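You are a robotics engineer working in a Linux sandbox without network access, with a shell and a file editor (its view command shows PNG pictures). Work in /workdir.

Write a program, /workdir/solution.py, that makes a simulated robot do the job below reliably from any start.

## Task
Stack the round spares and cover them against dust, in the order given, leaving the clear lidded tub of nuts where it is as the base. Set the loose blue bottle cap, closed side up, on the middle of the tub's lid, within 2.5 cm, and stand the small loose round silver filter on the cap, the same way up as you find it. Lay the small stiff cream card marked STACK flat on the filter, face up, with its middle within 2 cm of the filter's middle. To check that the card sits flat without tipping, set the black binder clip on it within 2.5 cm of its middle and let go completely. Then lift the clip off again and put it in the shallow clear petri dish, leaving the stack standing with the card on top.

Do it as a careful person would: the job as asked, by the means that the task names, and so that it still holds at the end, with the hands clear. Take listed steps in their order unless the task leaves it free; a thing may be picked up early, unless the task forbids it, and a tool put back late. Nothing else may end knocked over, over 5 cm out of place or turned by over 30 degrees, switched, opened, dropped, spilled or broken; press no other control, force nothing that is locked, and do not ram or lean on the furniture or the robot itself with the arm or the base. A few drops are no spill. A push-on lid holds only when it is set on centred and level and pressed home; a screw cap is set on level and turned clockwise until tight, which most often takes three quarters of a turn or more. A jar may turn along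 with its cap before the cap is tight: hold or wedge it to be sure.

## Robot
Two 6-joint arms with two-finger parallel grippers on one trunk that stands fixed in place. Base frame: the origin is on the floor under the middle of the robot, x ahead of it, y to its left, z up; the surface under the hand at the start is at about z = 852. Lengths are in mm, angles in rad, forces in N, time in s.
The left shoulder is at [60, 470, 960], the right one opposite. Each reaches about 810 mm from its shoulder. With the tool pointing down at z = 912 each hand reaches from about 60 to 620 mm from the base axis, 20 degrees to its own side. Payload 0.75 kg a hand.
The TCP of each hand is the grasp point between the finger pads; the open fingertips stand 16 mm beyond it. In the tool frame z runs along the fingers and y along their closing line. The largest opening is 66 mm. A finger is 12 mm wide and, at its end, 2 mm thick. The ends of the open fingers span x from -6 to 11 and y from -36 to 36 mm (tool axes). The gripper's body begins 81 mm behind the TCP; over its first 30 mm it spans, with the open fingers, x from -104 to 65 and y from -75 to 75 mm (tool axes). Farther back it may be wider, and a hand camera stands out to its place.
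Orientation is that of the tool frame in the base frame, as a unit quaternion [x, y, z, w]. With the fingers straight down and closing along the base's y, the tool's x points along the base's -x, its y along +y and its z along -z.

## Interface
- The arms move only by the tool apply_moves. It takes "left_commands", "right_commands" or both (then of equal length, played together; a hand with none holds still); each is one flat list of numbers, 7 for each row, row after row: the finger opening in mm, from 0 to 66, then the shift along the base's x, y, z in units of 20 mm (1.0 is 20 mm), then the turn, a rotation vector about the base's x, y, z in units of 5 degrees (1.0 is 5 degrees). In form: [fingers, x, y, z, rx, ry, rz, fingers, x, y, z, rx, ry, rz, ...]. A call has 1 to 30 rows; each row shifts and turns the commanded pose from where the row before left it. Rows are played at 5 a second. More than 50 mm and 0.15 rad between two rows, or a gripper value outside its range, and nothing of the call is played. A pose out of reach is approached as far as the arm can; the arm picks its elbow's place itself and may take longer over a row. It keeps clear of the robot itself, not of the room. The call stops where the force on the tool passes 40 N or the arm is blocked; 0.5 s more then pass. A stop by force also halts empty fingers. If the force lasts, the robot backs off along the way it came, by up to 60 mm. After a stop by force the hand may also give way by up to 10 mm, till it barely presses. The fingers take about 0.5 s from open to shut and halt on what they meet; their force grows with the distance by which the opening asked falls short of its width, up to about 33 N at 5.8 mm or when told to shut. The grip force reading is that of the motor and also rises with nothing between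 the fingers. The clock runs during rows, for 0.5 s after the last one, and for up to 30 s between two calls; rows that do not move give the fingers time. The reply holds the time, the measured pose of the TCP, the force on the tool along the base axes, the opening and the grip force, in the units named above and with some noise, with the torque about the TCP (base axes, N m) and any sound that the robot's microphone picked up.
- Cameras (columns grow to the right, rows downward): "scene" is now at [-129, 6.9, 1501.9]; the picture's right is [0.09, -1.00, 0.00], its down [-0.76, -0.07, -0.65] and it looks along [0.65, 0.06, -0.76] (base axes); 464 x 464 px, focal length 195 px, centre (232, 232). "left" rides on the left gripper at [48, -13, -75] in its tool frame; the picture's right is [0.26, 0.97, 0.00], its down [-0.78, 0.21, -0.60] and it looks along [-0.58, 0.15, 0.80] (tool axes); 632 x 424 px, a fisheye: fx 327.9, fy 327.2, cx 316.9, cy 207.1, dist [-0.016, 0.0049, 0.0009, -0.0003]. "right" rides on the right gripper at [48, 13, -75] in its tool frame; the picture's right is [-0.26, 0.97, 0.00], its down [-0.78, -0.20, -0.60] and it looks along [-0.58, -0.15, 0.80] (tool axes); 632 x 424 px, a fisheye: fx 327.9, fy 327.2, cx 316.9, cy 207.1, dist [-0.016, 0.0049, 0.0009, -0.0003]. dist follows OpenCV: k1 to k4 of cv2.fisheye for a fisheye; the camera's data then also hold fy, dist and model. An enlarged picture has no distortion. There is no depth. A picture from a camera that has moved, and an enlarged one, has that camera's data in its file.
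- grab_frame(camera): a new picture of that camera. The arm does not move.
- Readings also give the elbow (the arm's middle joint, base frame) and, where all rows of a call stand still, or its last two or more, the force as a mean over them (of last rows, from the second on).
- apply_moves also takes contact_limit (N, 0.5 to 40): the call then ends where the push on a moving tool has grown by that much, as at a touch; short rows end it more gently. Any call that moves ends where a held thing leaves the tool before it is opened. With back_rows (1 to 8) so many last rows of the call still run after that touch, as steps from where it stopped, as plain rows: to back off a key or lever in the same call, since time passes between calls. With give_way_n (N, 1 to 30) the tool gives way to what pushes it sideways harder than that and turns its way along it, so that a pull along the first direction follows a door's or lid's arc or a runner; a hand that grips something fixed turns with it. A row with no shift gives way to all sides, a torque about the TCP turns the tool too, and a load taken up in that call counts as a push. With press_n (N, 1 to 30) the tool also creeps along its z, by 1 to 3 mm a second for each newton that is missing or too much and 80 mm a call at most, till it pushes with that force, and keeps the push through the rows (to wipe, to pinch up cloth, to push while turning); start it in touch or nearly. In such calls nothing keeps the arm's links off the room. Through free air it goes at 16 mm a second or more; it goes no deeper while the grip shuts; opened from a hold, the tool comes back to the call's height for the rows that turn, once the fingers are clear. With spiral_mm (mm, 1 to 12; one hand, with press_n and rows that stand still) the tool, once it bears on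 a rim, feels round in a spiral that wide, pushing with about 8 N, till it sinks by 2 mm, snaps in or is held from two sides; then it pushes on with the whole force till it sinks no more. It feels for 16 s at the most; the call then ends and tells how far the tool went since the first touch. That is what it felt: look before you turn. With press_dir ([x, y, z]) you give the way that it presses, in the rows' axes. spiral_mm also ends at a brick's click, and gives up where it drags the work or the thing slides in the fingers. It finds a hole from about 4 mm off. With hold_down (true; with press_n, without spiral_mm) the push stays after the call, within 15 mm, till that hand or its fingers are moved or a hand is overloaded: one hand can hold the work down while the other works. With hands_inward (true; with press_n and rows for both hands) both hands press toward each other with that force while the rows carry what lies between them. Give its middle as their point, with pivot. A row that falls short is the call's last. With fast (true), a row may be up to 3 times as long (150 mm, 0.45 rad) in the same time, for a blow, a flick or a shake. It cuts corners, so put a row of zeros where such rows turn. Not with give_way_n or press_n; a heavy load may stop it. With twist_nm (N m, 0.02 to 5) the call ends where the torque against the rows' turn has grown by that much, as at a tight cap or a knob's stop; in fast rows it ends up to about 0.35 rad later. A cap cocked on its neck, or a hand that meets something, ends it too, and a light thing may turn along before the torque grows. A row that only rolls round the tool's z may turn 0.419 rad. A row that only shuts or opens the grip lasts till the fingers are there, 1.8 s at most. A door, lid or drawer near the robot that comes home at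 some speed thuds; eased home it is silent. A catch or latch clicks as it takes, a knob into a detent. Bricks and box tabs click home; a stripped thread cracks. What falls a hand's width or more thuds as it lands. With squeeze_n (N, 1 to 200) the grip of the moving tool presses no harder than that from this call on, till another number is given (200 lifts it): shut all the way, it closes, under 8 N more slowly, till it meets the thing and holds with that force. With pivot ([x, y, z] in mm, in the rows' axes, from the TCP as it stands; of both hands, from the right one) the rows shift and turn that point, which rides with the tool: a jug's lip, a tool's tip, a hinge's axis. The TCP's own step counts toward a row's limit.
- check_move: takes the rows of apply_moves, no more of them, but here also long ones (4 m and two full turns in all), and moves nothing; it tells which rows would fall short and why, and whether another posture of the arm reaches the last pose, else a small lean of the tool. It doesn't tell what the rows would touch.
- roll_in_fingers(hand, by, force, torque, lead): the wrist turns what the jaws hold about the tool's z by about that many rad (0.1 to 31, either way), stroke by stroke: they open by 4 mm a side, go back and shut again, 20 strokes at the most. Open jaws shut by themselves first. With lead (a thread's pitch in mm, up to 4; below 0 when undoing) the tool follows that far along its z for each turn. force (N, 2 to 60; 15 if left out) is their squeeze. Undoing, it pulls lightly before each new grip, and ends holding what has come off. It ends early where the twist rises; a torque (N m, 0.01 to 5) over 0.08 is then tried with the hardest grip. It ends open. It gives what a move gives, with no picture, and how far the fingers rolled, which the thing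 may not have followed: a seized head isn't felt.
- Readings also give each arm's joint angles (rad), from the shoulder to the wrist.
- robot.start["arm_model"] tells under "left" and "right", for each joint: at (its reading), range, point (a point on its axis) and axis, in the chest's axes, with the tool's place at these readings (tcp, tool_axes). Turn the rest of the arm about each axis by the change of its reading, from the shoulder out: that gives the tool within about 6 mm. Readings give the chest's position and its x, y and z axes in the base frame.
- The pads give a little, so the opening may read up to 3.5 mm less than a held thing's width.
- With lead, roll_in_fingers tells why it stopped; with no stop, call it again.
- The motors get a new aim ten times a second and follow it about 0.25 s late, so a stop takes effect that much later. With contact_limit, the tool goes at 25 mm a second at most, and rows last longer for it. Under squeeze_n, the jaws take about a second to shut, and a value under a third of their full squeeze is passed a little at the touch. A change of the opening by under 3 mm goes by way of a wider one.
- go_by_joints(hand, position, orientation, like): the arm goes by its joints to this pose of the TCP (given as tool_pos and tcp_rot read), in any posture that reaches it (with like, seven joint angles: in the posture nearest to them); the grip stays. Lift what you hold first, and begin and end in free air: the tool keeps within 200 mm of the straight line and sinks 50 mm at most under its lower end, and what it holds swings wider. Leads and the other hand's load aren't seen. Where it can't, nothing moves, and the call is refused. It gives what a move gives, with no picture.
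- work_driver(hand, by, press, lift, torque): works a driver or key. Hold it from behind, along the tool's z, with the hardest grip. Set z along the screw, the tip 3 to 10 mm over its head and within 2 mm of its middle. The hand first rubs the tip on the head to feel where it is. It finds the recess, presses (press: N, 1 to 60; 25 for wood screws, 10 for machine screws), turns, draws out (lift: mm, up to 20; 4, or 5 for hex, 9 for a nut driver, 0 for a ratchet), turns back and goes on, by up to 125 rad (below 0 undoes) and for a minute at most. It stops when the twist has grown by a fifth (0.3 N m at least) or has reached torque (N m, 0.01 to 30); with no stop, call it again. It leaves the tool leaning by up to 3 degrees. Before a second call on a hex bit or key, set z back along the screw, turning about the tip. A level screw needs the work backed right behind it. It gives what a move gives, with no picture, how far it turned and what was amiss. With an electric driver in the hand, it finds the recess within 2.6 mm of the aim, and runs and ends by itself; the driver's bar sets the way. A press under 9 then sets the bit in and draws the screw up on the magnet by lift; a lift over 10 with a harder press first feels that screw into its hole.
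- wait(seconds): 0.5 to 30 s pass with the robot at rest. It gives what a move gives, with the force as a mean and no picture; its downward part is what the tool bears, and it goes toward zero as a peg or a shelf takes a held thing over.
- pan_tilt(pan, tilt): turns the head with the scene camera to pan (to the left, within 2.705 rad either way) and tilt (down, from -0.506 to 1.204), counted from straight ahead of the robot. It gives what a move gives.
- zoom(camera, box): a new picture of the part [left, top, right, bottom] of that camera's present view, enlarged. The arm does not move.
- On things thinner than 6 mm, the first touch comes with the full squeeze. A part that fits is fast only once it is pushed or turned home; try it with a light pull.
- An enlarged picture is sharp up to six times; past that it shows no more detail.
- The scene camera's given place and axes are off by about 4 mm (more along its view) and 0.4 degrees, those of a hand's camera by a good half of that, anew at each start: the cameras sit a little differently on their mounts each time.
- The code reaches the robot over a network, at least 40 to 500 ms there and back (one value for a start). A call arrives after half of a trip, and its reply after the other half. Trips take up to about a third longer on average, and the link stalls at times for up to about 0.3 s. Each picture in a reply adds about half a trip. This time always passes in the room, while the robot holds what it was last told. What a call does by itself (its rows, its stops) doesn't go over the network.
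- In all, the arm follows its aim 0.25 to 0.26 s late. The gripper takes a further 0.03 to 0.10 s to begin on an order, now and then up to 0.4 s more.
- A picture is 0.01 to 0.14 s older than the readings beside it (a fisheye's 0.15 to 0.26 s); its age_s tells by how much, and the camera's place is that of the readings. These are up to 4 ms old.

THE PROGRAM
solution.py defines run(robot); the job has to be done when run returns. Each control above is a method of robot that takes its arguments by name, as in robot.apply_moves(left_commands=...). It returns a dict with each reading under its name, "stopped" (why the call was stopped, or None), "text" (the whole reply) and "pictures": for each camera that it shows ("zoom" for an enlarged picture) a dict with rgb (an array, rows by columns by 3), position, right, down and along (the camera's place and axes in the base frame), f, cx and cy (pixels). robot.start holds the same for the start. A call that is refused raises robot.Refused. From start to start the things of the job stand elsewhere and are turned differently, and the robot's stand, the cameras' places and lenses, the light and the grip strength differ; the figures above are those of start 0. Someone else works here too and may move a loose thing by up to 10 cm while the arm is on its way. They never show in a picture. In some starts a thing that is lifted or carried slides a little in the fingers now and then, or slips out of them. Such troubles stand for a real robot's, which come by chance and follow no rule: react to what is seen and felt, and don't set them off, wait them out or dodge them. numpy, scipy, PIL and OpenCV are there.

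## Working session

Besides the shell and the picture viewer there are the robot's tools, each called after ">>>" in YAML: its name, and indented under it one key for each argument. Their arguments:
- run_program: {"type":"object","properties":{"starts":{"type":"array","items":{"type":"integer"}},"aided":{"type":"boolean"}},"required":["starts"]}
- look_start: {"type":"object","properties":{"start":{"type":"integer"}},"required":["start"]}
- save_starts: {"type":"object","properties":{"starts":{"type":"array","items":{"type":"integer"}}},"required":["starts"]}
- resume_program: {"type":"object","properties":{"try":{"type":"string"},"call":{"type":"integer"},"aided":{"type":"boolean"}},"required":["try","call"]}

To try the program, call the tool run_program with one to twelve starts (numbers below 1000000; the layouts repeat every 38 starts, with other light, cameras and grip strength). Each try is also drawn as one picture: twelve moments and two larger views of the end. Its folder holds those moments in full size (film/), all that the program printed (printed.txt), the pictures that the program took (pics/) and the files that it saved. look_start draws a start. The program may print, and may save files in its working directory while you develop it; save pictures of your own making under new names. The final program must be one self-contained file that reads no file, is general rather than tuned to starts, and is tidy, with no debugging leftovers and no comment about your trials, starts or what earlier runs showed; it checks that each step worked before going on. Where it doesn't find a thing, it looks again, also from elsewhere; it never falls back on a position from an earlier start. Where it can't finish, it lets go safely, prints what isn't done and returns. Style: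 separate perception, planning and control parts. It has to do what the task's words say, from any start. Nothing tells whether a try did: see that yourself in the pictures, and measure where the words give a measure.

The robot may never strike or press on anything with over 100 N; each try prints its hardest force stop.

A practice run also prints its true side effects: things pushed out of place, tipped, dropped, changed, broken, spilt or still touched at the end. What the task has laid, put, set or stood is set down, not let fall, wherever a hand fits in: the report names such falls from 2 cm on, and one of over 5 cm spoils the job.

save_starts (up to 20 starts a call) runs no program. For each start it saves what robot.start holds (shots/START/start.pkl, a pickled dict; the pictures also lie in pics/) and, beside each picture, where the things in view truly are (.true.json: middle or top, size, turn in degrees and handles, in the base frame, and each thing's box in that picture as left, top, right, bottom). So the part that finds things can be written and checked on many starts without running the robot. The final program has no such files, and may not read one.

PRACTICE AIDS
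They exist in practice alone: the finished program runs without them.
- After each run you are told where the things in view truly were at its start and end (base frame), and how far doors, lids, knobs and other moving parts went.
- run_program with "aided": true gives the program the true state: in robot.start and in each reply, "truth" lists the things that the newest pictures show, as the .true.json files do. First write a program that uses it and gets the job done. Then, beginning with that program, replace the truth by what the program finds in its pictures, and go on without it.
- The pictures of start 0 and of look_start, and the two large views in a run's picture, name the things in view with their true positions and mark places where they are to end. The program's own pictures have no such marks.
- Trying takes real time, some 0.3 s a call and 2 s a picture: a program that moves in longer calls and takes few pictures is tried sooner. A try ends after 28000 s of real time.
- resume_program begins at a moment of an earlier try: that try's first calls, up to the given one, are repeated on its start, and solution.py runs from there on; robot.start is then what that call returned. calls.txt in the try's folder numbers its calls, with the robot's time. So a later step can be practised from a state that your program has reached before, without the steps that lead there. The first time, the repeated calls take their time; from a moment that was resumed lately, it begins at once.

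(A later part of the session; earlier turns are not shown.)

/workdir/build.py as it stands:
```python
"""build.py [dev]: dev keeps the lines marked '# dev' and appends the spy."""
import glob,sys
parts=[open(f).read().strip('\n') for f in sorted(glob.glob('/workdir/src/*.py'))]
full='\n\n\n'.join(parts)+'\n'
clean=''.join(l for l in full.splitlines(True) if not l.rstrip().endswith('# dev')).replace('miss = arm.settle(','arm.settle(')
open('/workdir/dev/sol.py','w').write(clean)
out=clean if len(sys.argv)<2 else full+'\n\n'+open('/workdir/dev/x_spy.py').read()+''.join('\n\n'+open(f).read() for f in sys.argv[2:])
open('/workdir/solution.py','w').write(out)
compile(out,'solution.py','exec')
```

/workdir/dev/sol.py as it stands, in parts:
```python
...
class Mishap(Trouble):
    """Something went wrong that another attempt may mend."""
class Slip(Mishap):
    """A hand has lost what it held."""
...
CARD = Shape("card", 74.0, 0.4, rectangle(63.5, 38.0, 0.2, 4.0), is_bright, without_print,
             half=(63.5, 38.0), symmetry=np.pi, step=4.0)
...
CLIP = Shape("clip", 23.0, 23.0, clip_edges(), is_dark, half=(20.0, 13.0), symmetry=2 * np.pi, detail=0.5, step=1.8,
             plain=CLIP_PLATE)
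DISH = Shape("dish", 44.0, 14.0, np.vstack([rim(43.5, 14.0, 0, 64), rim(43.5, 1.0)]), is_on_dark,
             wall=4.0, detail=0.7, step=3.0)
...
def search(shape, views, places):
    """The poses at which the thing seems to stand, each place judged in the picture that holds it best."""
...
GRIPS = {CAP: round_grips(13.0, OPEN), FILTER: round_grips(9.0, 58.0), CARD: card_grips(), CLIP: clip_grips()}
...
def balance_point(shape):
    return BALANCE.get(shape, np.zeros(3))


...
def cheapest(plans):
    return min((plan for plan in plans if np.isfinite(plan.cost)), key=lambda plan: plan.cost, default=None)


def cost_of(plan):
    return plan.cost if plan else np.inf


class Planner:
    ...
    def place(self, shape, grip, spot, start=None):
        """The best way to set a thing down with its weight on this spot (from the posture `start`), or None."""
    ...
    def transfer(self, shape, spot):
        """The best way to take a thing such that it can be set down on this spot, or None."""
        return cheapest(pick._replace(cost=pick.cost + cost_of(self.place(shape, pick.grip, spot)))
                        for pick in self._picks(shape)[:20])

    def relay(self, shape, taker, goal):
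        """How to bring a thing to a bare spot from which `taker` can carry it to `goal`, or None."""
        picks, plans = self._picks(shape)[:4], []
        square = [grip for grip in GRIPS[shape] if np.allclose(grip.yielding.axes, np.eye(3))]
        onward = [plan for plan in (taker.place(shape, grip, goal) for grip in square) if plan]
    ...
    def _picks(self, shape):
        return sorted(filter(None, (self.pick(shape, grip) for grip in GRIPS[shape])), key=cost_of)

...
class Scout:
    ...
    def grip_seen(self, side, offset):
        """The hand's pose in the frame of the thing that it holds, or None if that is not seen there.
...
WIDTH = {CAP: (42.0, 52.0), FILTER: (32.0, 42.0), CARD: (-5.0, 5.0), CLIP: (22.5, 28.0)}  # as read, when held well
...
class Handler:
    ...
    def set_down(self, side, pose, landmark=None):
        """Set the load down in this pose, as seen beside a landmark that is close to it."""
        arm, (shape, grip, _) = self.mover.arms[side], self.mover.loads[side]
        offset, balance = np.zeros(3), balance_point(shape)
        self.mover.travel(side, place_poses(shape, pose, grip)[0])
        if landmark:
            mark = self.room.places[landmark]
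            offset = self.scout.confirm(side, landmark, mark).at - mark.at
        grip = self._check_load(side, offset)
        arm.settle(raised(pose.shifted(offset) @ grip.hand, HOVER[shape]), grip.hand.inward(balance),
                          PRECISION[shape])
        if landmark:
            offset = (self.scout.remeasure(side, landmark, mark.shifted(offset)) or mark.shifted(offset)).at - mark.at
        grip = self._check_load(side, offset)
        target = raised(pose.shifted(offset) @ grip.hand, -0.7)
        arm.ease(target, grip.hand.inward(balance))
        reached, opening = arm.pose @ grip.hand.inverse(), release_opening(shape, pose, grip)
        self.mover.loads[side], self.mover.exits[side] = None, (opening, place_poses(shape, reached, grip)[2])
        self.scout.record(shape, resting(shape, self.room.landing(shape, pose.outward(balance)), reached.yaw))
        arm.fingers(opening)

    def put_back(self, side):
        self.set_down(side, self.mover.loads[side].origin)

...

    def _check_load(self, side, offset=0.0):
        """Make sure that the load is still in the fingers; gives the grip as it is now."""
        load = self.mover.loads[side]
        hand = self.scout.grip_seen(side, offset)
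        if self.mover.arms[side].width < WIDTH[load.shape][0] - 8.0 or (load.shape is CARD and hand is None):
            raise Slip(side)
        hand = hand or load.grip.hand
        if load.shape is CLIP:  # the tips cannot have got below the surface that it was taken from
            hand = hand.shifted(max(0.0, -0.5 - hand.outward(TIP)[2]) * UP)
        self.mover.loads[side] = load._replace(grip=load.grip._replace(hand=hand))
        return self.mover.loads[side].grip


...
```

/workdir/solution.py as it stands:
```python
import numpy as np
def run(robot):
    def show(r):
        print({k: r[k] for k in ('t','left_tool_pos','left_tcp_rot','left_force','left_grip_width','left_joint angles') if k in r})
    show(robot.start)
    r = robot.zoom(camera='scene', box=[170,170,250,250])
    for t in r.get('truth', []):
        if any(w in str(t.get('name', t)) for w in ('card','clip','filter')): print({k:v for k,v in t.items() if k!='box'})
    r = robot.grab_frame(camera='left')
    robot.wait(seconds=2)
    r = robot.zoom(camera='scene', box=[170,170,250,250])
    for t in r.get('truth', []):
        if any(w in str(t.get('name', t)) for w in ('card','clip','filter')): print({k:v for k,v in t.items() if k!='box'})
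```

View /workdir/view/a.png

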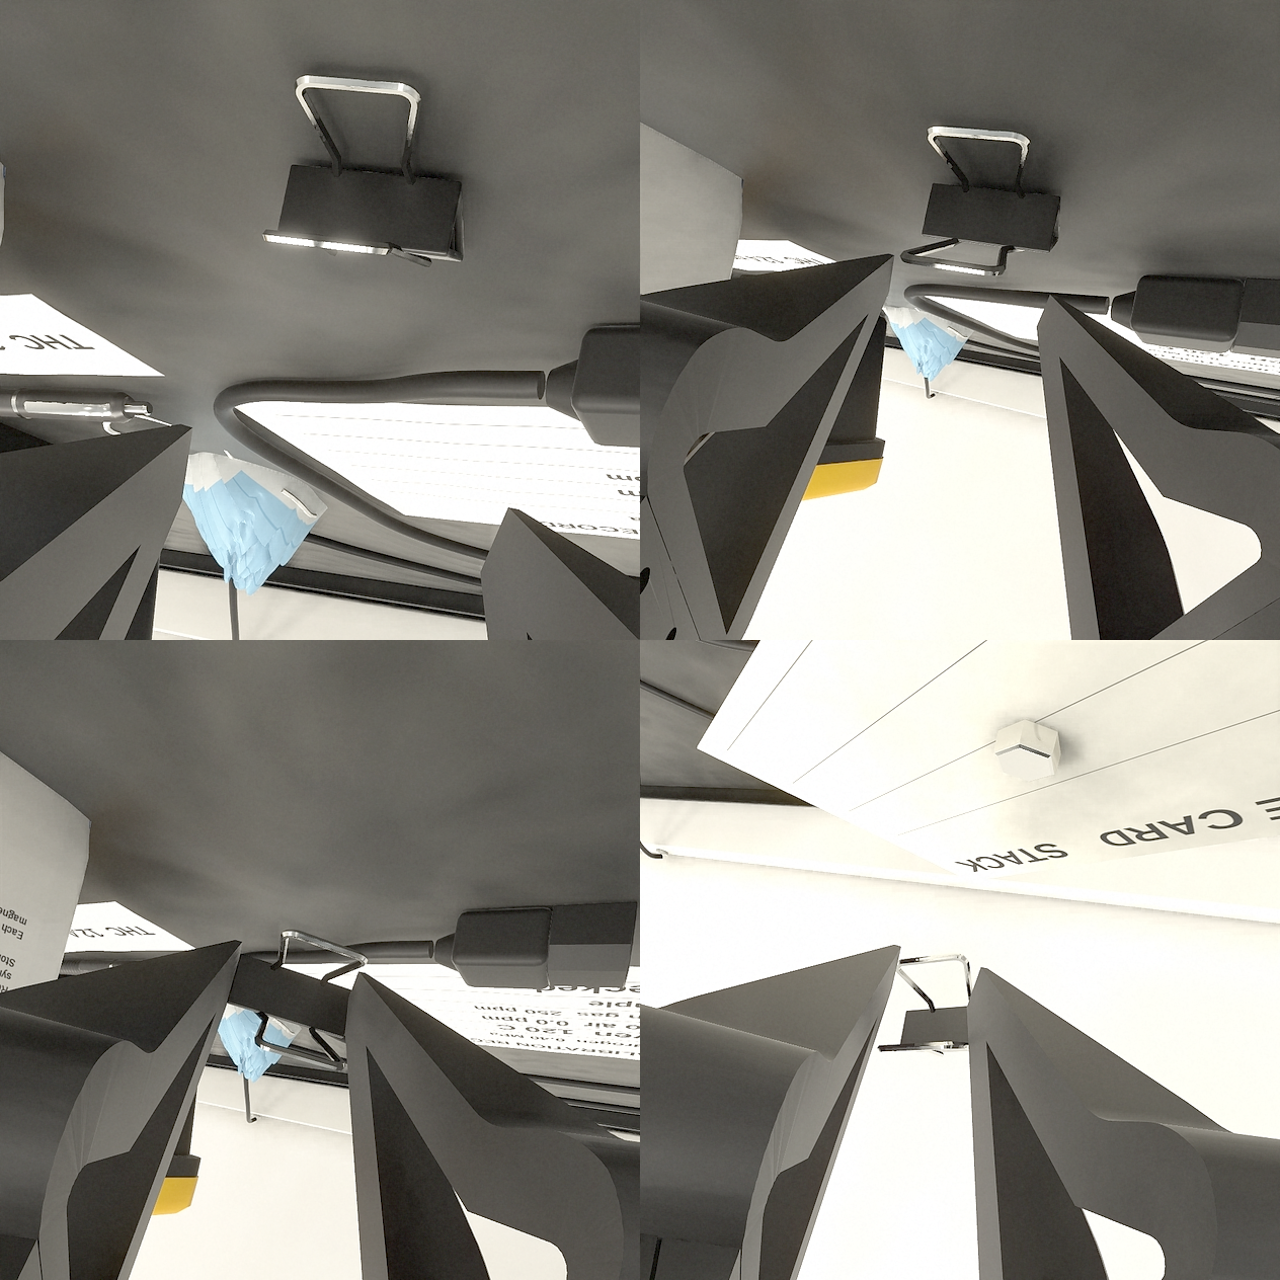

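```bash
cd /workdir; python3 build.py dev; python3 - <<'E'
import glob,re
for f in sorted(glob.glob('runs/0[2-4]*/log.txt')):
    if int(f[5:8])<26: continue
    L=open(f).read().splitlines()
    out=[]
    for i,l in enumerate(L):
        m=re.search(r"TRUE lifted \('clip', \((\[.*?\]), (-?[\d.]+), (\d+)",l)
        if m:
            w=[x for x in L[max(0,i-4):i] if 'width' in x]
            qs=[]
            for x in L[i+1:i+16]:
                if 'TRUE' in x: break
                mm=re.search(r'held clip ([\d.]+) .* ([\d.]+)$',x)
                if mm: qs.append(mm.group(1)+'/'+mm.group(2)[:4])
            pl=[x for x in L[max(0,i-14):i] if 'plan clip' in x or 'relay' in x]
            out.append(f"p{pl[-1].split('] ')[1].replace('plan clip ','')[:16] if pl else ''} t{m.group(3)} "+' '.join(qs))
    print(f[5:-8],' | '.join(out))
E
```

```text
027_start55 
028_start55 p4.14 t1 0.52/25.4 0.60/25.4 0.59/25.4 | p1.93 t3 0.56/25.4 0.51/25.4 | p3.20 t20 0.36/25.8
028_start56 prelay right 4.45 t1 0.63/25.5 0.75/25.5 0.71/25.5 | p1.74 t2 0.43/25.5 0.47/25.5 0.48/25.5 | p1.38 t3 0.42/25.5 0.53/25.2 0.64/25.2
028_start57 prelay right 6.77 t4 0.53/25.4 0.58/25.4 0.57/25.4 | p5.38 t2 0.52/25.7 0.58/25.4 0.48/25.4
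028_start61 p2.04 t3 0.51/25.5 0.63/25.5 0.61/25.5 | p1.50 t3 0.59/25.5 0.49/25.5 0.56/25.5
028_start63 prelay right 5.78 t1 0.55/25.4 0.65/25.4 0.64/25.4 | p1.98 t4 0.58/25.2 0.61/25.2 0.54/25.2 | p1.93 t4 0.55/25.4 0.50/25.4 0.48/25.4
028_start64 p5.72 t2 0.51/25.5 0.65/25.5 0.58/25.5 | p2.90 t3 0.54/25.5 0.60/25.5 0.61/25.5
028_start65 prelay right 6.95 t1 0.69/25.6 0.64/25.6 0.70/25.6 | p3.82 t3 0.54/25.6 0.60/25.6 | p3.46 t3 0.58/25.6 0.46/25.6 0.44/25.6
028_start66 p1.92 t3 0.53/25.4 0.52/25.4 0.61/25.4 | p1.67 t3 0.51/25.4 0.44/25.4 0.56/25.4
028_start69 prelay right 9.00 t1 0.67/25.4 0.68/25.4 0.72/25.4 | p1.67 t3 0.48/25.4 0.49/25.4 0.52/25.4
028_start71 
028_start75 p4.49 t3 0.50/25.4 0.54/25.4 0.57/25.4 | p1.56 t3 0.57/25.4 0.45/25.4 0.52/25.4
028_start76 p1.86 t2 0.59/25.6 0.61/25.6 0.57/25.6 | p1.51 t3 0.48/25.6 0.56/25.6 0.46/25.6
029_start75 
030_start65 prelay right 6.82 t2 0.69/25.2 0.71/25.2 0.70/25.2 | p3.76 t4 0.45/25.2 0.51/25.2 | p3.09 t3 0.52/25.6 0.46/25.6 0.44/25.6
030_start69 prelay right 9.11 t1 0.64/25.6 0.74/25.6 0.75/25.6 | p1.65 t3 0.47/25.4 0.47/25.4 0.43/25.4 | p1.51 t3 0.42/25.6 0.49/25.6 0.50/25.6
030_start71 prelay right 7.49 t0 0.71/25.6 0.58/25.6 0.64/25.6 | p2.30 t3 0.51/25.6 0.55/25.6 0.56/25.6 | p2.12 t4 0.48/25.6 0.44/25.6 0.42/25.6
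030_start77 p5.55 t3 0.47/25.4 0.50/25.4 0.47/25.4 | p4.02 t3 0.56/25.4 0.45/25.4 0.49/25.4
030_start78 
030_start79 p3.09 t2 0.56/25.4 0.50/25.4 0.55/25.4 | p1.70 t4 0.56/25.4 0.48/25.4 0.53/25.4
030_start80 p2.19 t4 0.44/25.4 0.46/25.4 0.46/25.4 | p1.67 t4 0.38/25.7 0.48/25.4 0.55/25.4
030_start81 p2.00 t3 0.44/25.5 0.52/25.5 0.49/25.5 | p1.59 t3 0.50/25.5 0.54/25.5 0.52/25.5
030_start82 prelay right 8.23 t0 0.64/25.5 0.75/25.5 0.75/25.5 | p3.25 t3 0.48/25.5 0.46/25.5 0.46/25.5 | p3.69 t3 0.48/25.5 0.45/25.3 0.45/25.3
030_start83 prelay right 11.4 t2 0.61/25.4 0.74/25.4 0.74/25.4 | p2.74 t4 0.38/25.6 0.47/25.6 0.43/25.6 | p1.90 t4 0.47/25.4 0.49/25.4 0.54/25.4
030_start85 prelay right 4.52 t1 0.72/25.5 0.72/25.5 0.68/25.5 | p1.76 t3 0.43/25.5 0.51/25.5 0.45/25.5 | p1.51 t4 0.23/25.3 0.38/25.3 0.45/25.3
031_start80 p t1 0.46/25.7 0.47/25.7 0.39/25.7 | p t3 0.46/25.7 0.50/25.7 0.54/25.7 | p t2 0.47/25.4 0.33/25.4 0.43/25.4 | p t5 0.44/25.7 0.41/25.7 0.45/25.7
032_start79 p t5 0.43/25.4 0.47/25.4 0.44/25.4
033_start78 prelay right 8.34 t1 0.45/26.2 0.54/26.2 0.59/26.2 | p1.75 t4 0.47/25.5 0.58/25.5 0.61/25.5 | p1.49 t4 0.53/25.5 0.50/25.5 0.51/25.5
033_start86 prelay right 5.41 t2 0.53/25.6 0.61/25.6 0.61/25.6 | p2.27 t3 0.50/25.6 0.68/25.6 0.63/25.6 | p2.06 t3 0.48/25.6 0.51/25.6 0.43/25.6
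033_start87 p2.42 t3 0.51/25.6 0.58/25.6 0.65/25.6 | p1.87 t3 0.52/25.6 0.49/25.6 0.51/25.6
033_start88 prelay right 4.24 t0 0.70/25.6 0.75/25.6 0.76/25.6 | p1.66 t4 0.56/25.6 0.62/25.6 0.55/25.6 | p1.42 t4 0.55/25.6 0.58/25.6 0.51/25.6
033_start89 prelay right 5.58 t1 0.74/25.7 0.71/25.7 0.70/25.7 | p2.40 t4 0.47/25.7 0.68/25.7 0.58/25.7
033_start90 p4.77 t2 0.46/25.5 0.50/25.5 0.49/25.5 | p1.68 t3 0.44/25.5 0.49/25.5 0.53/25.5
033_start91 prelay right 9.99 t1 0.66/25.6 0.67/25.6 0.70/25.6 | p5.84 t3 0.51/25.6 0.41/25.6 0.57/25.6 | p5.86 t3 0.46/25.3 0.53/25.3 0.53/25.3 | prelay left 9.96  t3 0.43/25.6 0.47/25.6 0.43/25.6
033_start92 prelay right 5.69 t0 0.78/25.5 0.59/25.5 0.56/25.5 | p2.55 t3 0.52/25.5 0.50/25.5 0.48/25.5 | p2.00 t3 0.51/25.5 0.57/25.5 0.46/25.5
033_start93 p4.19 t3 0.48/25.6 0.50/25.6 0.51/25.6 | p1.94 t3 0.61/25.6 0.49/25.6 0.49/25.6
033_start94 p5.69 t8 0.45/25.2 0.61/25.2 0.62/25.2 | p1.39 t3 0.49/25.5 0.51/25.5 0.58/25.5
033_start95 prelay right 8.31 t0 0.70/25.6 0.80/25.6 0.77/25.6 | p4.98 t3 0.56/25.6 0.50/25.6 0.45/25.6 | p5.21 t2 0.48/25.6 0.49/25.6 0.42/25.6
033_start97 prelay right 10.0 t2 0.33/25.5 0.39/25.5 0.44/25.5 | p4.46 t2 0.50/25.5 0.68/25.5 0.67/25.5 | p4.74 t2 0.56/24.8
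034_start87 
035_start87 
036_start87 
037_start87 
038_start87 
039_start87 
040_start87 p t4 0.55/25.8 0.53/25.8 0.45/25.8 | p t3 0.46/25.8 0.50/25.8 0.49/25.8 | p t3 0.49/25.9 0.42/25.8 0.46/25.8 | p t4 0.42/25.8 0.56/25.8 0.55/25.8 | p t3 0.54/25.8 0.50/25.8 0.51/25.8 | p t3 0.47/25.8 0.48/25.8 0.45/25.8 | p t3 0.45/25.8 0.49/25.7 0.45/25.7 | p t4 0.50/25.8 0.49/25.8 0.54/25.8 | p t3 0.48/25.8 0.50/25.8 0.53/25.8 | p t4 0.41/25.8 0.51/25.8 0.51/25.8 | p t3 0.45/25.8 0.45/25.8 0.47/25.7 | p t1 0.39/25.7 0.52/25.7 0.45/25.7 | p t3 0.45/25.8 0.44/25.8 0.45/25.8 | p t4 0.42/25.8 0.53/25.7 0.48/25.7 | p t3 0.43/25.8 0.45/25.7 0.49/25.7 | p t3 0.48/25.8
041_start87 p t4 0.50/25.3 0.40/25.3 0.57/25.3 0.48/25.4 0.53/25.4 | p t2 0.49/25.4 0.51/25.4 0.54/25.4 0.48/25.4 0.50/25.4 | p t3 0.43/25.4 0.46/25.4 0.45/25.4 0.48/25.4 0.47/25.4 | p t3 0.45/25.6 0.47/25.6 0.59/25.6 0.52/25.6 0.37/25.4 | p t3 0.45/25.4 0.50/25.4 0.50/25.4 0.54/25.4 0.49/25.4 | p t3 0.42/25.6 0.47/25.6 0.46/25.4 0.46/25.4 0.48/25.4 | p t4 0.47/25.4 0.43/25.4 0.42/25.4 0.51/25.4 0.44/25.4 | p t3 0.45/25.6 0.50/25.4 0.50/25.4 0.47/25.4 0.44/25.4 | p t3 0.42/25.4 0.46/25.4 0.57/25.4 0.47/25.4 0.49/25.4 | p t3 0.48/25.6 0.46/25.6 0.47/25.6 0.49/25.6 0.54/25.6 | p t4 0.43/25.4 0.51/25.4 0.45/25.4 0.52/25.4 0.50/25.4 | p t3 0.45/25.6 0.49/25.6 0.43/25.6 0.54/25.6 0.49/25.6 | p t3 0.42/25.3 0.55/25.3 0.53/25.3 0.56/25.3 0.49/25.3 | p t3 0.48/25.6 0.49/25.6 0.54/25.6 0.49/25.6 0.51/25.6 | p t3 0.46/25.4 0.50/25.4 0.48/25.4 0.53/25.4 0.48/25.4 | p t3 0.44/25.7 0.50/25.7 0.43/25.4 0.54/25.4 0.46/25.4 | p t4 0.48/25.4 0.57/25.4 0.48/25.4 0.51/25.4 0.49/25.4 | p t4 0.48/25.6 0.58/25.6 0.48/25.6 0.51/25.4 0.45/25.4 | p t4 0.45/25.4 0.47/25.4 0.45/25.4 0.48/25.4 0.46/25.4 | p t3 0.50/25.7 0.52/25.7 0.58/25.7 0.52/25.7 0.44/25.7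 | p t2 0.43/25.4 0.48/25.3 0.50/25.1 0.57/25.1 0.47/25.1 | p t3 0.47/25.6 0.53/25.6 0.45/25.6 0.50/25.6 0.43/25.6 | p t3 0.43/25.4 0.48/25.4 0.45/25.4 0.56/25.4 0.44/25.4 | p t3 0.42/25.6 0.51/25.4 0.49/25.4 0.49/25.4 0.45/25.4
043_start102 p5.96 t5 0.45/25.8 0.52/25.8 0.52/25.6 | p3.24 t1 0.47/25.4 0.54/25.4 0.51/25.4
```

```bash
cd /workdir; sed -n 1,400p src/30_shapes.py
```

```text
# ======================================================================================
# Perception: the things' shapes, and how they are matched to pictures
# ======================================================================================
# An edge is a row of 13 numbers: a point, the edge's direction there, the outward normals
# of the two faces that meet in it, and 1 if it shows only where it is part of the outline.


def edge_rows(points, directions, face, other_face, outline_only=False):
    parts = np.broadcast_arrays(points, unit(directions), face, other_face)
    return np.column_stack([*parts, np.full(len(points), float(outline_only))])


def spokes(count, start=0.0):
    angles = (np.arange(count) + start) * 2 * np.pi / count
    return np.column_stack([np.cos(angles), np.sin(angles), np.zeros(count)])


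def rim(radius, height, facing=0.0, count=48):
    """A level circle: the top (1) or bottom (-1) edge of a cylinder, or (0) one seen from all sides."""
    outward = spokes(count)
    faces = (facing * UP, outward) if facing else (UP, -UP)
    return edge_rows(radius * outward + height * UP, np.cross(UP, outward), *faces)


def flank(radii, heights, count=5):
    """The two straight lines that bound a cylinder or cone in a picture."""
    direction = (radii[1] - radii[0]) * spokes(48) + (heights[1] - heights[0]) * UP
    return np.vstack([edge_rows(radii[0] * spokes(48) + heights[0] * UP + share * direction, direction,
                                spokes(48, -0.5), spokes(48, 0.5), True)
                      for share in (np.arange(count) + 0.5) / count])


def line(corners, step, faces=(UP, -UP), outline_only=False):
    rows = []
    for start, end in zip(np.array(corners[:-1], float), np.array(corners[1:], float)):
        count = max(1, round(norm(end - start) / step))
        shares = (np.arange(count)[:, None] + 0.5) / count
        rows.append(edge_rows(start + shares * (end - start), end - start, *np.array(faces, float), outline_only))
    return np.vstack(rows)


def rectangle(length, width, height, step):
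    return line([(length, width, height), (-length, width, height), (-length, -width, height),
                 (length, -width, height), (length, width, height)], step)


def block_outline(length, width, height):
    rows = []
    for outward in spokes(4):
        along = np.cross(UP, outward)
        ends = [(outward + sign * along) * [length, width, 0.0] for sign in (-1.0, 1.0)]
        rows += [line([end + height * UP for end in ends], 8.0, (UP, outward), True),
                 line(ends, 8.0, (-UP, outward), True),
                 line([ends[1], ends[1] + height * UP], 8.0, (outward, along), True)]
    return np.vstack(rows)


def mirrored(edges):
    return np.vstack([edges, edges * np.r_[[1.0, -1.0, 1.0] * 4, 1.0]])


def clip_edges():
    """The clip on its side: x runs from its mouth through its spine (the origin) to its handles."""
    top, side, back = (-0.45, 0.0, 0.9), (0.0, 1.0, 0.0), (1.0, 0.0, 0.0)
    mouth, shoulder, heel = (-19.4, 12.7, 2.0), (0.0, 12.7, 11.3), (0.0, 12.7, 1.6)
    return mirrored(np.vstack([
        line([(-19.4, 0.0, 2.0), mouth, shoulder, (0.0, 0.0, 11.3)], 2.5),
        line([mouth, heel], 3.0, (side, side)),
        line([heel, shoulder], 3.0, (side, back)),
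        line([(-14.6, 8.0, 6.4), (4.0, 5.0, 14.7), (19.2, 7.8, 22.2), (19.2, 0.0, 22.2)], 2.5, (top, back)),
        line([(6.0, 5.3, 2.2), (19.1, 7.7, 2.2), (19.1, 0.0, 2.2)], 3.0)]))


CLIP_PLATE = np.array([(x, y, 11.3 + 0.48 * x)
                       for x in np.arange(-17.5, -2.0, 1.5) for y in np.arange(-10.5, 11.0, 1.5)])


@dataclass(frozen=True, eq=False)
class Shape:
    """A thing as it stands: the origin is in the middle of its underside."""
    name: str
    radius: float
    height: float
    edges: np.ndarray = None
    colours: Callable = None
    tone: Callable = None
    half: tuple = None  # half its length and width, unless it is round
    wall: float = 0.0  # of a hollow thing
    symmetry: float = 0.0  # the turn after which it looks the same; 0 for round things
    detail: float = 0.25  # the finest edge detail that is worth looking at
    step: float = 2.5  # of the grid on which it is searched
    plain: np.ndarray = None  # points of a face that has one even shade

    def bounds(self, margin=0.0):
        side = self.radius + margin
        return np.array([[x, y, z] for x in (-side, side) for y in (-side, side) for z in (0.0, self.height)])

    def distance(self, points):
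        """How far each point (given in the thing's frame) is outside it."""
        if self.half is None:
            beside = norm(points[..., :2]) - self.radius
        else:
            over = np.abs(points[..., :2]) - self.half
            beside = norm(np.maximum(over, 0.0)) + np.minimum(over.max(-1), 0.0)
        if self.wall:
            beside = np.maximum(beside, -beside - self.wall)
        above = np.abs(points[..., 2] - self.height / 2) - self.height / 2
        return np.hypot(np.maximum(beside, 0.0), np.maximum(above, 0.0)) + np.minimum(np.maximum(beside, above), 0.0)

    def standing(self, play):
        """How far the six coordinates may be off when it stands level at a known height."""
        return np.array([play, play, 0.0, 0.0, 0.0, play / self.radius * (self.symmetry > 0)])

    def seen(self, eyes):
        """Which edges face each eye (given in the thing's frame)."""
        points, facing = self.edges[:, :3], []
        for normals in (self.edges[:, 6:9], self.edges[:, 9:12]):
            facing.append(eyes @ normals.T > (points * normals).sum(1))
        return np.where(self.edges[:, 12] > 0, facing[0] ^ facing[1], facing[0] | facing[1])


# Colour tests: rings of log colours on the thing and round it, both relative to the bench.
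def typical(ring):
    return np.median(ring, axis=-2)


def shade_of(ring):
    return typical(ring).mean(-1)


def is_blue(on, _):
    red, green, blue = typical(on).T
    return (blue - green > 0.2) & (green > red)


def is_bright(on, _):
    return shade_of(on) > 0.45


def is_pale(on, around):
    return is_bright(on, around) & (np.ptp(typical(on), axis=-1) < 0.4)


def is_pale_spot(on, around):
    return is_pale(on, around) & (shade_of(on) - shade_of(around) > 0.35)


def is_dark(on, _):
    return (shade_of(on) < 0.9) & (np.ptp(typical(on), axis=-1) < 0.3)


def is_on_dark(on, around):
    return is_dark(on, around) & (shade_of(around) < 0.8)


# Tones: what is kept of a picture (with `scale` pixels to the mm) when its edges are taken.
def without_print(image, scale):
    """Brightness with fine dark print wiped out, and how yellow each spot is."""
    yellow = cv2.medianBlur(image[..., :2].min(-1) - image[..., 2], 5)
    return np.dstack([cv2.morphologyEx(image.mean(-1), cv2.MORPH_CLOSE, disc(1.5 * scale)), 3.0 * yellow])


def silhouette(image, scale):
    """All that is much brighter than the bench, in one even shade."""
    shade = np.minimum(image.max(-1), 2.2 * np.percentile(image.max(-1), 25))
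    return np.dstack([cv2.morphologyEx(shade, cv2.MORPH_CLOSE, disc(2.5 * scale))] * 2)


TUB = Shape("tub", 60.5, 122.0, np.vstack([rim(60.5, 122.0, 1, 72), flank((48.0, 57.0), (0.0, 108.0), 10),
                                           rim(48.0, 0.0, -1)]), is_pale, detail=0.5, step=5.0)
CAP = Shape("cap", 23.5, 26.0, np.vstack([rim(23.3, 25.7, 1), flank((23.5, 23.5), (0.0, 25.0)),
                                          rim(23.5, 0.0, -1)]), is_blue)
FILTER = Shape("filter", 18.5, 22.0, np.vstack([rim(18.3, 14.4, 1), flank((18.5, 18.5), (6.8, 14.3), 3),
                                                rim(18.4, 6.8, -1), rim(14.7, 14.6, 0, 24)]), is_pale_spot)
CARD = Shape("card", 74.0, 0.4, rectangle(63.5, 38.0, 0.2, 4.0), is_bright, without_print,
             half=(63.5, 38.0), symmetry=np.pi, step=4.0)
BOX = Shape("glove box", 124.0, 66.0, block_outline(107.5, 61.0, 66.0), is_bright, silhouette,
            half=(107.5, 61.0), symmetry=np.pi, detail=0.8, step=6.0)
CLIP = Shape("clip", 23.0, 23.0, clip_edges(), is_dark, half=(20.0, 13.0), symmetry=2 * np.pi, detail=0.5, step=1.8,
             plain=CLIP_PLATE)
DISH = Shape("dish", 44.0, 14.0, np.vstack([rim(43.5, 14.0, 0, 64), rim(43.5, 1.0)]), is_on_dark,
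             wall=4.0, detail=0.7, step=3.0)


def shares(support, seen, normals):
    """The mean support of the edges that are seen, for each of four directions in the picture."""
    weights = (normals @ spokes(8)[:4, :2].T) ** 2
    return (support * seen) @ weights / (seen @ weights + 4.0)


def balanced(share):
    """One figure from the four shares, which is high only if all of them are."""
    return (share.min(-1) + share.mean(-1)) / 2


class EdgeImage:
    """The direction and strength of a picture's edges, at the scale that suits one thing."""

    def __init__(self, view, shape, place):
        self.view, self.shape = view, shape
        self.scale = view.focal[0] / norm(place - view.pose.at)
        self.grain = max(0.8, shape.detail * self.scale)
        image = view.rgb.astype(np.float32)
        if shape.tone:
            image = shape.tone(image, self.scale)
        image = blur(image, 0.7 * self.grain)
        across, down = (cv2.Sobel(image, cv2.CV_32F, *order) for order in ((1, 0), (0, 1)))
        tensor = blur(np.dstack([(across ** 2 - down ** 2).sum(-1), 2 * (across * down).sum(-1),
                                 (across ** 2 + down ** 2).sum(-1)]), self.grain)
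        self.tensor = tensor / (6.0 * np.median(tensor[..., 2]) + 1.0)
        self.visible = view.visible.astype(np.uint8)
        self.visible[:2] = self.visible[-2:] = self.visible[:, :2] = self.visible[:, -2:] = 0

    def busyness(self, places):
        """How much detail there is round each place."""
        detail = blur(self.tensor[..., 2] / (self.tensor[..., 2] + 1.0) * self.visible, 7.0 * self.scale)
        return sample_all(detail, self.view.project(places + self.shape.height / 3 * UP))

    def plainness(self, pose):
        """1, or less if there are dark marks on the thing's plain face: print has edges that suit any shape."""
        if self.shape.plain is None:
            return 1.0
        pixels = self.view.project(pose.outward(self.shape.plain))[None]
        shades = sample(blur(brightness(self.view), 0.8), pixels)[sample(self.visible, pixels) > 0]
        return np.clip(1.3 - np.ptp(np.percentile(shades, (8, 50))), 0.4, 1.0) if len(shades) else 1.0

    def agreement(self, yaws, places):
        """For each yaw and place, how much of the shape's edges the picture bears out."""
        view, shape = self.view, self.shape
        directions = self._directions(0.4 * shape.step)
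        block = max(view.focal[0] / self.scale / 30.0, 5.0 * shape.step)
        blocks = np.unique(places // block, axis=0, return_inverse=True)[1].ravel()
        scores = np.zeros((len(yaws), len(places)))
        for members in (blocks == number for number in range(blocks.max() + 1)):
            middle, rise = places[members].mean(0), shape.height / 2 * UP
            shifts = view.project(places[members] + rise) - view.project(middle + rise)
            for row, yaw in enumerate(yaws):
                _, pixels, normals = self._laid(level_pose(middle, yaw))
                scores[row, members] = self._score(directions, pixels + shifts[:, None], normals)
        return scores

    def support(self, leeway, amounts):
        """The same for each of these poses within a leeway, and the pixels of the shape's edges there."""
        points, _, normals = self._laid(leeway.pose)
        pixels = self.view.project(leeway.points_for(amounts, points))
        return self._score(self._directions(0.6), pixels, normals), pixels

    def trace(self, pose, reach):
        """The thing's points in view, the nearest fitting edge for each, its normal and a weight."""
        points, pixels, normals = self._laid(pose)
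        shown = sample(self.visible, pixels[None])[0] > 0
        points, pixels, normals = points[shown], pixels[shown], normals[shown]
        if not shown.any():
            return points, pixels, normals, np.zeros(0)
        steps = np.linspace(-1.0, 1.0, 31)
        reach = max(reach * self.scale, 2.5 * self.grain)
        spots = pixels[:, None] + reach * steps[:, None] * normals[:, None]
        strength = np.sqrt(np.maximum(self._along(sample(self.tensor, spots), normals[:, None]), 0.0))
        peaks = (strength[:, 1:-1] >= strength[:, :-2]) & (strength[:, 1:-1] >= strength[:, 2:])
        merit = peaks * np.sqrt(strength[:, 1:-1]) * np.exp(-1.5 * steps[1:-1] ** 2)
        best, rows = merit.argmax(1) + 1, np.arange(len(points))
        before, peak, after = (strength[rows, best + k] for k in (-1, 0, 1))
        offsets = reach * (steps[best] + np.clip(peak_offset(before, peak, after), -0.5, 0.5) / 15.0)
        weights = (merit.max(1) > 0) * peak ** 2 / (peak ** 2 + 1.0)
        return points, pixels + offsets[:, None] * normals, normals, weights

    def _directions(self, softness):
        return blur(self.tensor[..., :2] / (self.tensor[..., 2:] + 1.0), max(0.5, softness * self.scale))

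    def _score(self, directions, pixels, normals):
        return balanced(shares(self._along(sample(directions, pixels), normals), sample(self.visible, pixels), normals))

    def _laid(self, pose):
        """The points of the edges that face the camera, their pixels, and the edges' normals there."""
        edges = self.shape.edges[self.shape.seen(pose.inward(self.view.pose.at))]
        pixels = self.view.project(pose.outward(edges[:, :3]))
        along = unit(self.view.project(pose.outward(edges[:, :3] + 0.5 * edges[:, 3:6])) - pixels)
        return edges[:, :3], pixels, along[:, ::-1] * [1.0, -1.0]

    @staticmethod
    def _along(tensor, normals):
        across, down = normals[..., 0], normals[..., 1]
        return tensor[..., 0] * (across ** 2 - down ** 2) + tensor[..., 1] * 2 * across * down


class Fit(NamedTuple):
    pose: Pose
    quality: float  # the share of the shape's edges that the picture bears out


def best_of(fits):
    return max(fits, key=lambda fit: fit.quality)


class Leeway:
    """The poses that a thing may have: near `pose`, shifted along and turned about the axes of `pivot`.

    `spread` tells how far each of these six coordinates is likely to be off; 0 fixes it."""

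    def __init__(self, pose, spread, pivot=None):
        self.pose, self.pivot = pose, pivot or Pose(pose.at)
        self.steps = np.diag(np.array(spread, float))[np.array(spread) > 0]

    def pose_for(self, amounts):
        change = amounts @ self.steps
        return self.pivot @ Pose(change[:3], turn_by(change[3:])) @ self.pivot.inverse() @ self.pose

    def points_for(self, amounts, points):
        """Where the thing's points are for each row of amounts."""
        changes, points = amounts @ self.steps, self.pivot.inward(self.pose.outward(points))
        turns = Rotation.from_rotvec(changes[:, 3:]).as_matrix()
        return self.pivot.outward(points @ turns.transpose(0, 2, 1) + changes[:, None, :3])


def refine(image, leeway, reaches, amounts=None):
    """The pose that fits the picture's edges, each looked for within ever smaller reaches."""
    def misses(amounts):
        return ((image.view.project(leeway.pose_for(amounts).outward(points)) - found) * normals).sum(1) / image.grain

    def costs(amounts):
        miss = misses(amounts)
        return np.r_[np.sign(miss) * np.sqrt(weights * np.log1p(miss ** 2)), amounts]

    amounts = np.zeros(len(leeway.steps)) if amounts is None else amounts
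    for reach in reaches:
        points, found, normals, weights = image.trace(leeway.pose_for(amounts), reach)
        amounts = least_squares(costs, amounts, method="lm", xtol=1e-4, ftol=1e-4).x
    support = weights * (np.abs(misses(amounts)) < 1.3)
    return Fit(leeway.pose_for(amounts), balanced(shares(support, support >= 0, normals))), norm(amounts)


def best_fit(image, leeway, tries=4):
    """The best pose anywhere within the leeway."""
    amounts = 2.2 * (2.0 * qmc.Halton(len(leeway.steps), seed=0).random(2000) - 1.0)
    scores, pixels = image.support(leeway, amounts)
    starts = [None]
    for _ in range(tries):
        best = np.argmax(scores - 0.004 * (amounts ** 2).sum(1))
        starts.append(amounts[best])
        scores[norm(pixels - pixels[best]).mean(1) < 1.2 * image.scale] = -1.0
    fits = [refine(image, leeway, (1.5, 0.8, 0.5), start) for start in starts]
    return max(fits, key=lambda pair: pair[0].quality - 0.01 * pair[1] ** 2)[0]


CARD_WORDS = (  # "SAMPLE CARD", "STACK" and four headings: their spans along and across the card, and their darkness
    ((-57.0, -18.0), (26.0, 33.0), 0.43), ((-15.5, 11.0), (26.0, 33.0), 0.43), ((21.5, 56.5), (25.5, 33.5), 0.42),
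    ((-56.5, -35.0), (10.5, 17.0), 0.3), ((-56.5, -32.0), (-3.5, 3.0), 0.27), ((-57.0, -38.0), (-15.5, -9.5), 0.3),
    ((-57.0, -29.0), (-30.0, -25.0), 0.23))


def ink_of(view, scale):
    """The fine dark marks in a picture, but for those on or beside something dark."""
    shade = brightness(view)
    paper = cv2.morphologyEx(shade, cv2.MORPH_CLOSE, disc(1.5 * scale))
    clear = cv2.erode(paper, disc(1.5 * scale)) > cv2.dilate(paper, disc(8.0 * scale)) - 0.5
    return blur(np.minimum(paper - shade, 1.0) * (clear & view.visible), 1.2 * scale)


def without_rules(ink):
    """Ink that is laid out along a sheet, without the long lines that any sheet or ledge has."""
    return ink - cv2.blur(ink, (1, 25), borderType=cv2.BORDER_REPLICATE)


def card_print(grid):
    def within(values, span):
        return np.clip(np.minimum(values - span[0], span[1] - values) / 3.0 + 0.5, 0.0, 1.0)

    return without_rules(sum(darkness * within(grid[..., 0], along) * within(grid[..., 1], across)
                             for along, across, darkness in CARD_WORDS).astype(np.float32))


def read_card(view, frame, reach, yaws):
    """The card's pose in the plane of this frame, within `reach` of it, by the words that are printed on it."""
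    ink = ink_of(view, view.focal[0] / norm(frame.at - view.pose.at))
    inner, outer = (level_grid([(3.0 - half - rim, half + rim - 2.0) for half in CARD.half], 0.0, CELL)
                    for rim in (0.0, reach + 2.0 * CELL))
    words, fits = card_print(inner), []
    own = np.sum(words ** 2)
    for yaw in yaws:
        turned = frame @ level_pose(np.zeros(3), yaw)
        seen = without_rules(sample(ink, view.project(turned.outward(outer))))
        energy = cv2.matchTemplate(seen ** 2, np.ones_like(words), cv2.TM_CCORR)
        scores = cv2.matchTemplate(seen, words, cv2.TM_CCORR) / np.sqrt(own * np.maximum(energy, 0.1 * own))
        i, j = 1 + np.array(np.unravel_index(scores[1:-1, 1:-1].argmax(), scores[1:-1, 1:-1].shape))
        fine = np.clip([peak_offset(*scores[i - 1:i + 2, j]), peak_offset(*scores[i, j - 1:j + 2]), 0.0], -0.5, 0.5)
        fits.append(Fit(turned @ Pose(outer[i, j] - inner[0, 0] + CELL * fine), scores[i, j]))
    return best_of(fits)


def colour_fits(view, shape, places):
    """At which places the picture's colours would suit the thing."""
    image = np.log(view.rgb.astype(np.float32) + 4.0)
    shade = image.mean(-1)
    bench = np.median(image[np.abs(shade - np.percentile(shade, 25)) < 0.15], axis=0)
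    scale = view.focal[0] / np.median(norm(places - view.pose.at))
    image = blur(image - bench, max(1.0, 2.0 * scale))
    middle = places + min(shape.height, shape.edges[:, 2].max()) * UP
    rings = [sample_all(image, view.project(middle[:, None] + radius * spokes(count)))
             for radius, count in ((0.42 * shape.radius, 11), (1.5 * shape.radius + 5.0, 5))]
    return shape.colours(*rings) & view.shows(middle)
```

```bash
cd /workdir; python3 - <<'E'
import re
def sub(f,a,b,n=1):
    s=open(f).read(); assert s.count(a)==n,(f,a,s.count(a)); open(f,'w').write(s.replace(a,b))
f='src/80_handler.py'
sub(f,'''        offset, balance = np.zeros(3), balance_point(shape)
''','''        offset, balance, stacking = np.zeros(3), balance_point(shape), landmark not in (None, DISH)
''')
sub(f,'grip = self._check_load(side, offset)','grip = self._check_load(side, offset, stacking)',2)
sub(f,'''    def _check_load(self, side, offset=0.0):
        """Make sure that the load is still in the fingers; gives the grip as it is now."""
        load = self.mover.loads[side]
        hand = self.scout.grip_seen(side, offset)
        if self.mover.arms[side].width < WIDTH[load.shape][0] - 8.0 or (load.shape is CARD and hand is None):
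            raise Slip(side)
''','''    def _check_load(self, side, offset=0.0, stacking=False):
        """Make sure that the load is still in the fingers, and well enough for stacking; gives the grip as it is."""
        load, width = self.mover.loads[side], self.mover.arms[side].width
        hand = self.scout.grip_seen(side, offset)
        lost = hand is None if load.shape is CARD else width < 5.0
        if lost:
            raise Slip(side)
        if stacking and width < WIDTH[load.shape][0]:  # a clip that slides out may be caught again by its handles
            self.put_back(side)
            raise Mishap(f"the {load.shape.name} shifted in the fingers")
''')
f='src/50_planning.py'
sub(f,'''        """The best way to take a thing such that it can be set down on this spot, or None."""
        return cheapest(pick._replace(cost=pick.cost + cost_of(self.place(shape, pick.grip, spot)))
                        for pick in self._picks(shape)[:20])
''','''        """The best way to take a thing such that it can be set down on this spot, or None.

        A thing that the fingers have to turn square may stay askew in them, and is then not safe to carry far."""
        picks = sorted((pick._replace(cost=pick.cost + 40.0 * pick.grip.yielding.yaw ** 2)
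                        for pick in self._picks(shape)), key=cost_of)
        return cheapest(pick._replace(cost=pick.cost + cost_of(self.place(shape, pick.grip, spot)))
                        for pick in picks[:20])
''')
E
python3 build.py dev; grep -n "def yaw" -A3 src/10_geometry.py; cd dev; python3 - <<'E'
from sol import *
print(sorted({round(float(g.yielding.yaw),3) for g in GRIPS[CARD]}), sorted({round(float(g.yielding.yaw),3) for g in GRIPS[CLIP]}))
E
cat t37.py | head -30
```

```text
75:    def yaw(self):
76-        return bearing(self.axes[:, 0])
77-
78-    @property
[0.0] [-0.68, -0.51, -0.34, -0.17, 0.0, 0.17, 0.34, 0.51, 0.68]
from util import *
SHAPES={s.name:s for s in (TUB,CAP,FILTER,CARD,BOX,CLIP,DISH)}
def room_from(run):
    d=load('/workdir/runs/%s/views.pkl'%run)
    cal=Calibration(d['mounts']); cal.errors=d['errors']
    r=Room(cal,{SHAPES.get(k) or TOOLBOX(k,p):p for k,p in d['places'].items() if k in SHAPES})
    return r,d
if __name__=='__main__':
    r,d=room_from('022_start48')
    for k,p in d['places'].items(): print(k,p.at,np.degrees(p.yaw))
    for side in SIDES:
        P=Planner(r,side)
        for g in GRIPS[CLIP]:
            pose=r.places[CLIP]; hs=pick_poses(CLIP,pose,g); js=[P.posture(h) for h in hs]
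            a=hs[2].axes[:,2]
            if any(j is None for j in js): s='unreach'
            else: s=str(np.array([r.clearances(P.model,j,g.opening,CLIP) for j in js]).round().tolist())+' %.1f'%P._pick_cost(CLIP,pose,g)
            if s!='unreach': print(side,round(np.degrees(bearing(a))),round(np.degrees(np.arccos(-a[2]))),s)
```

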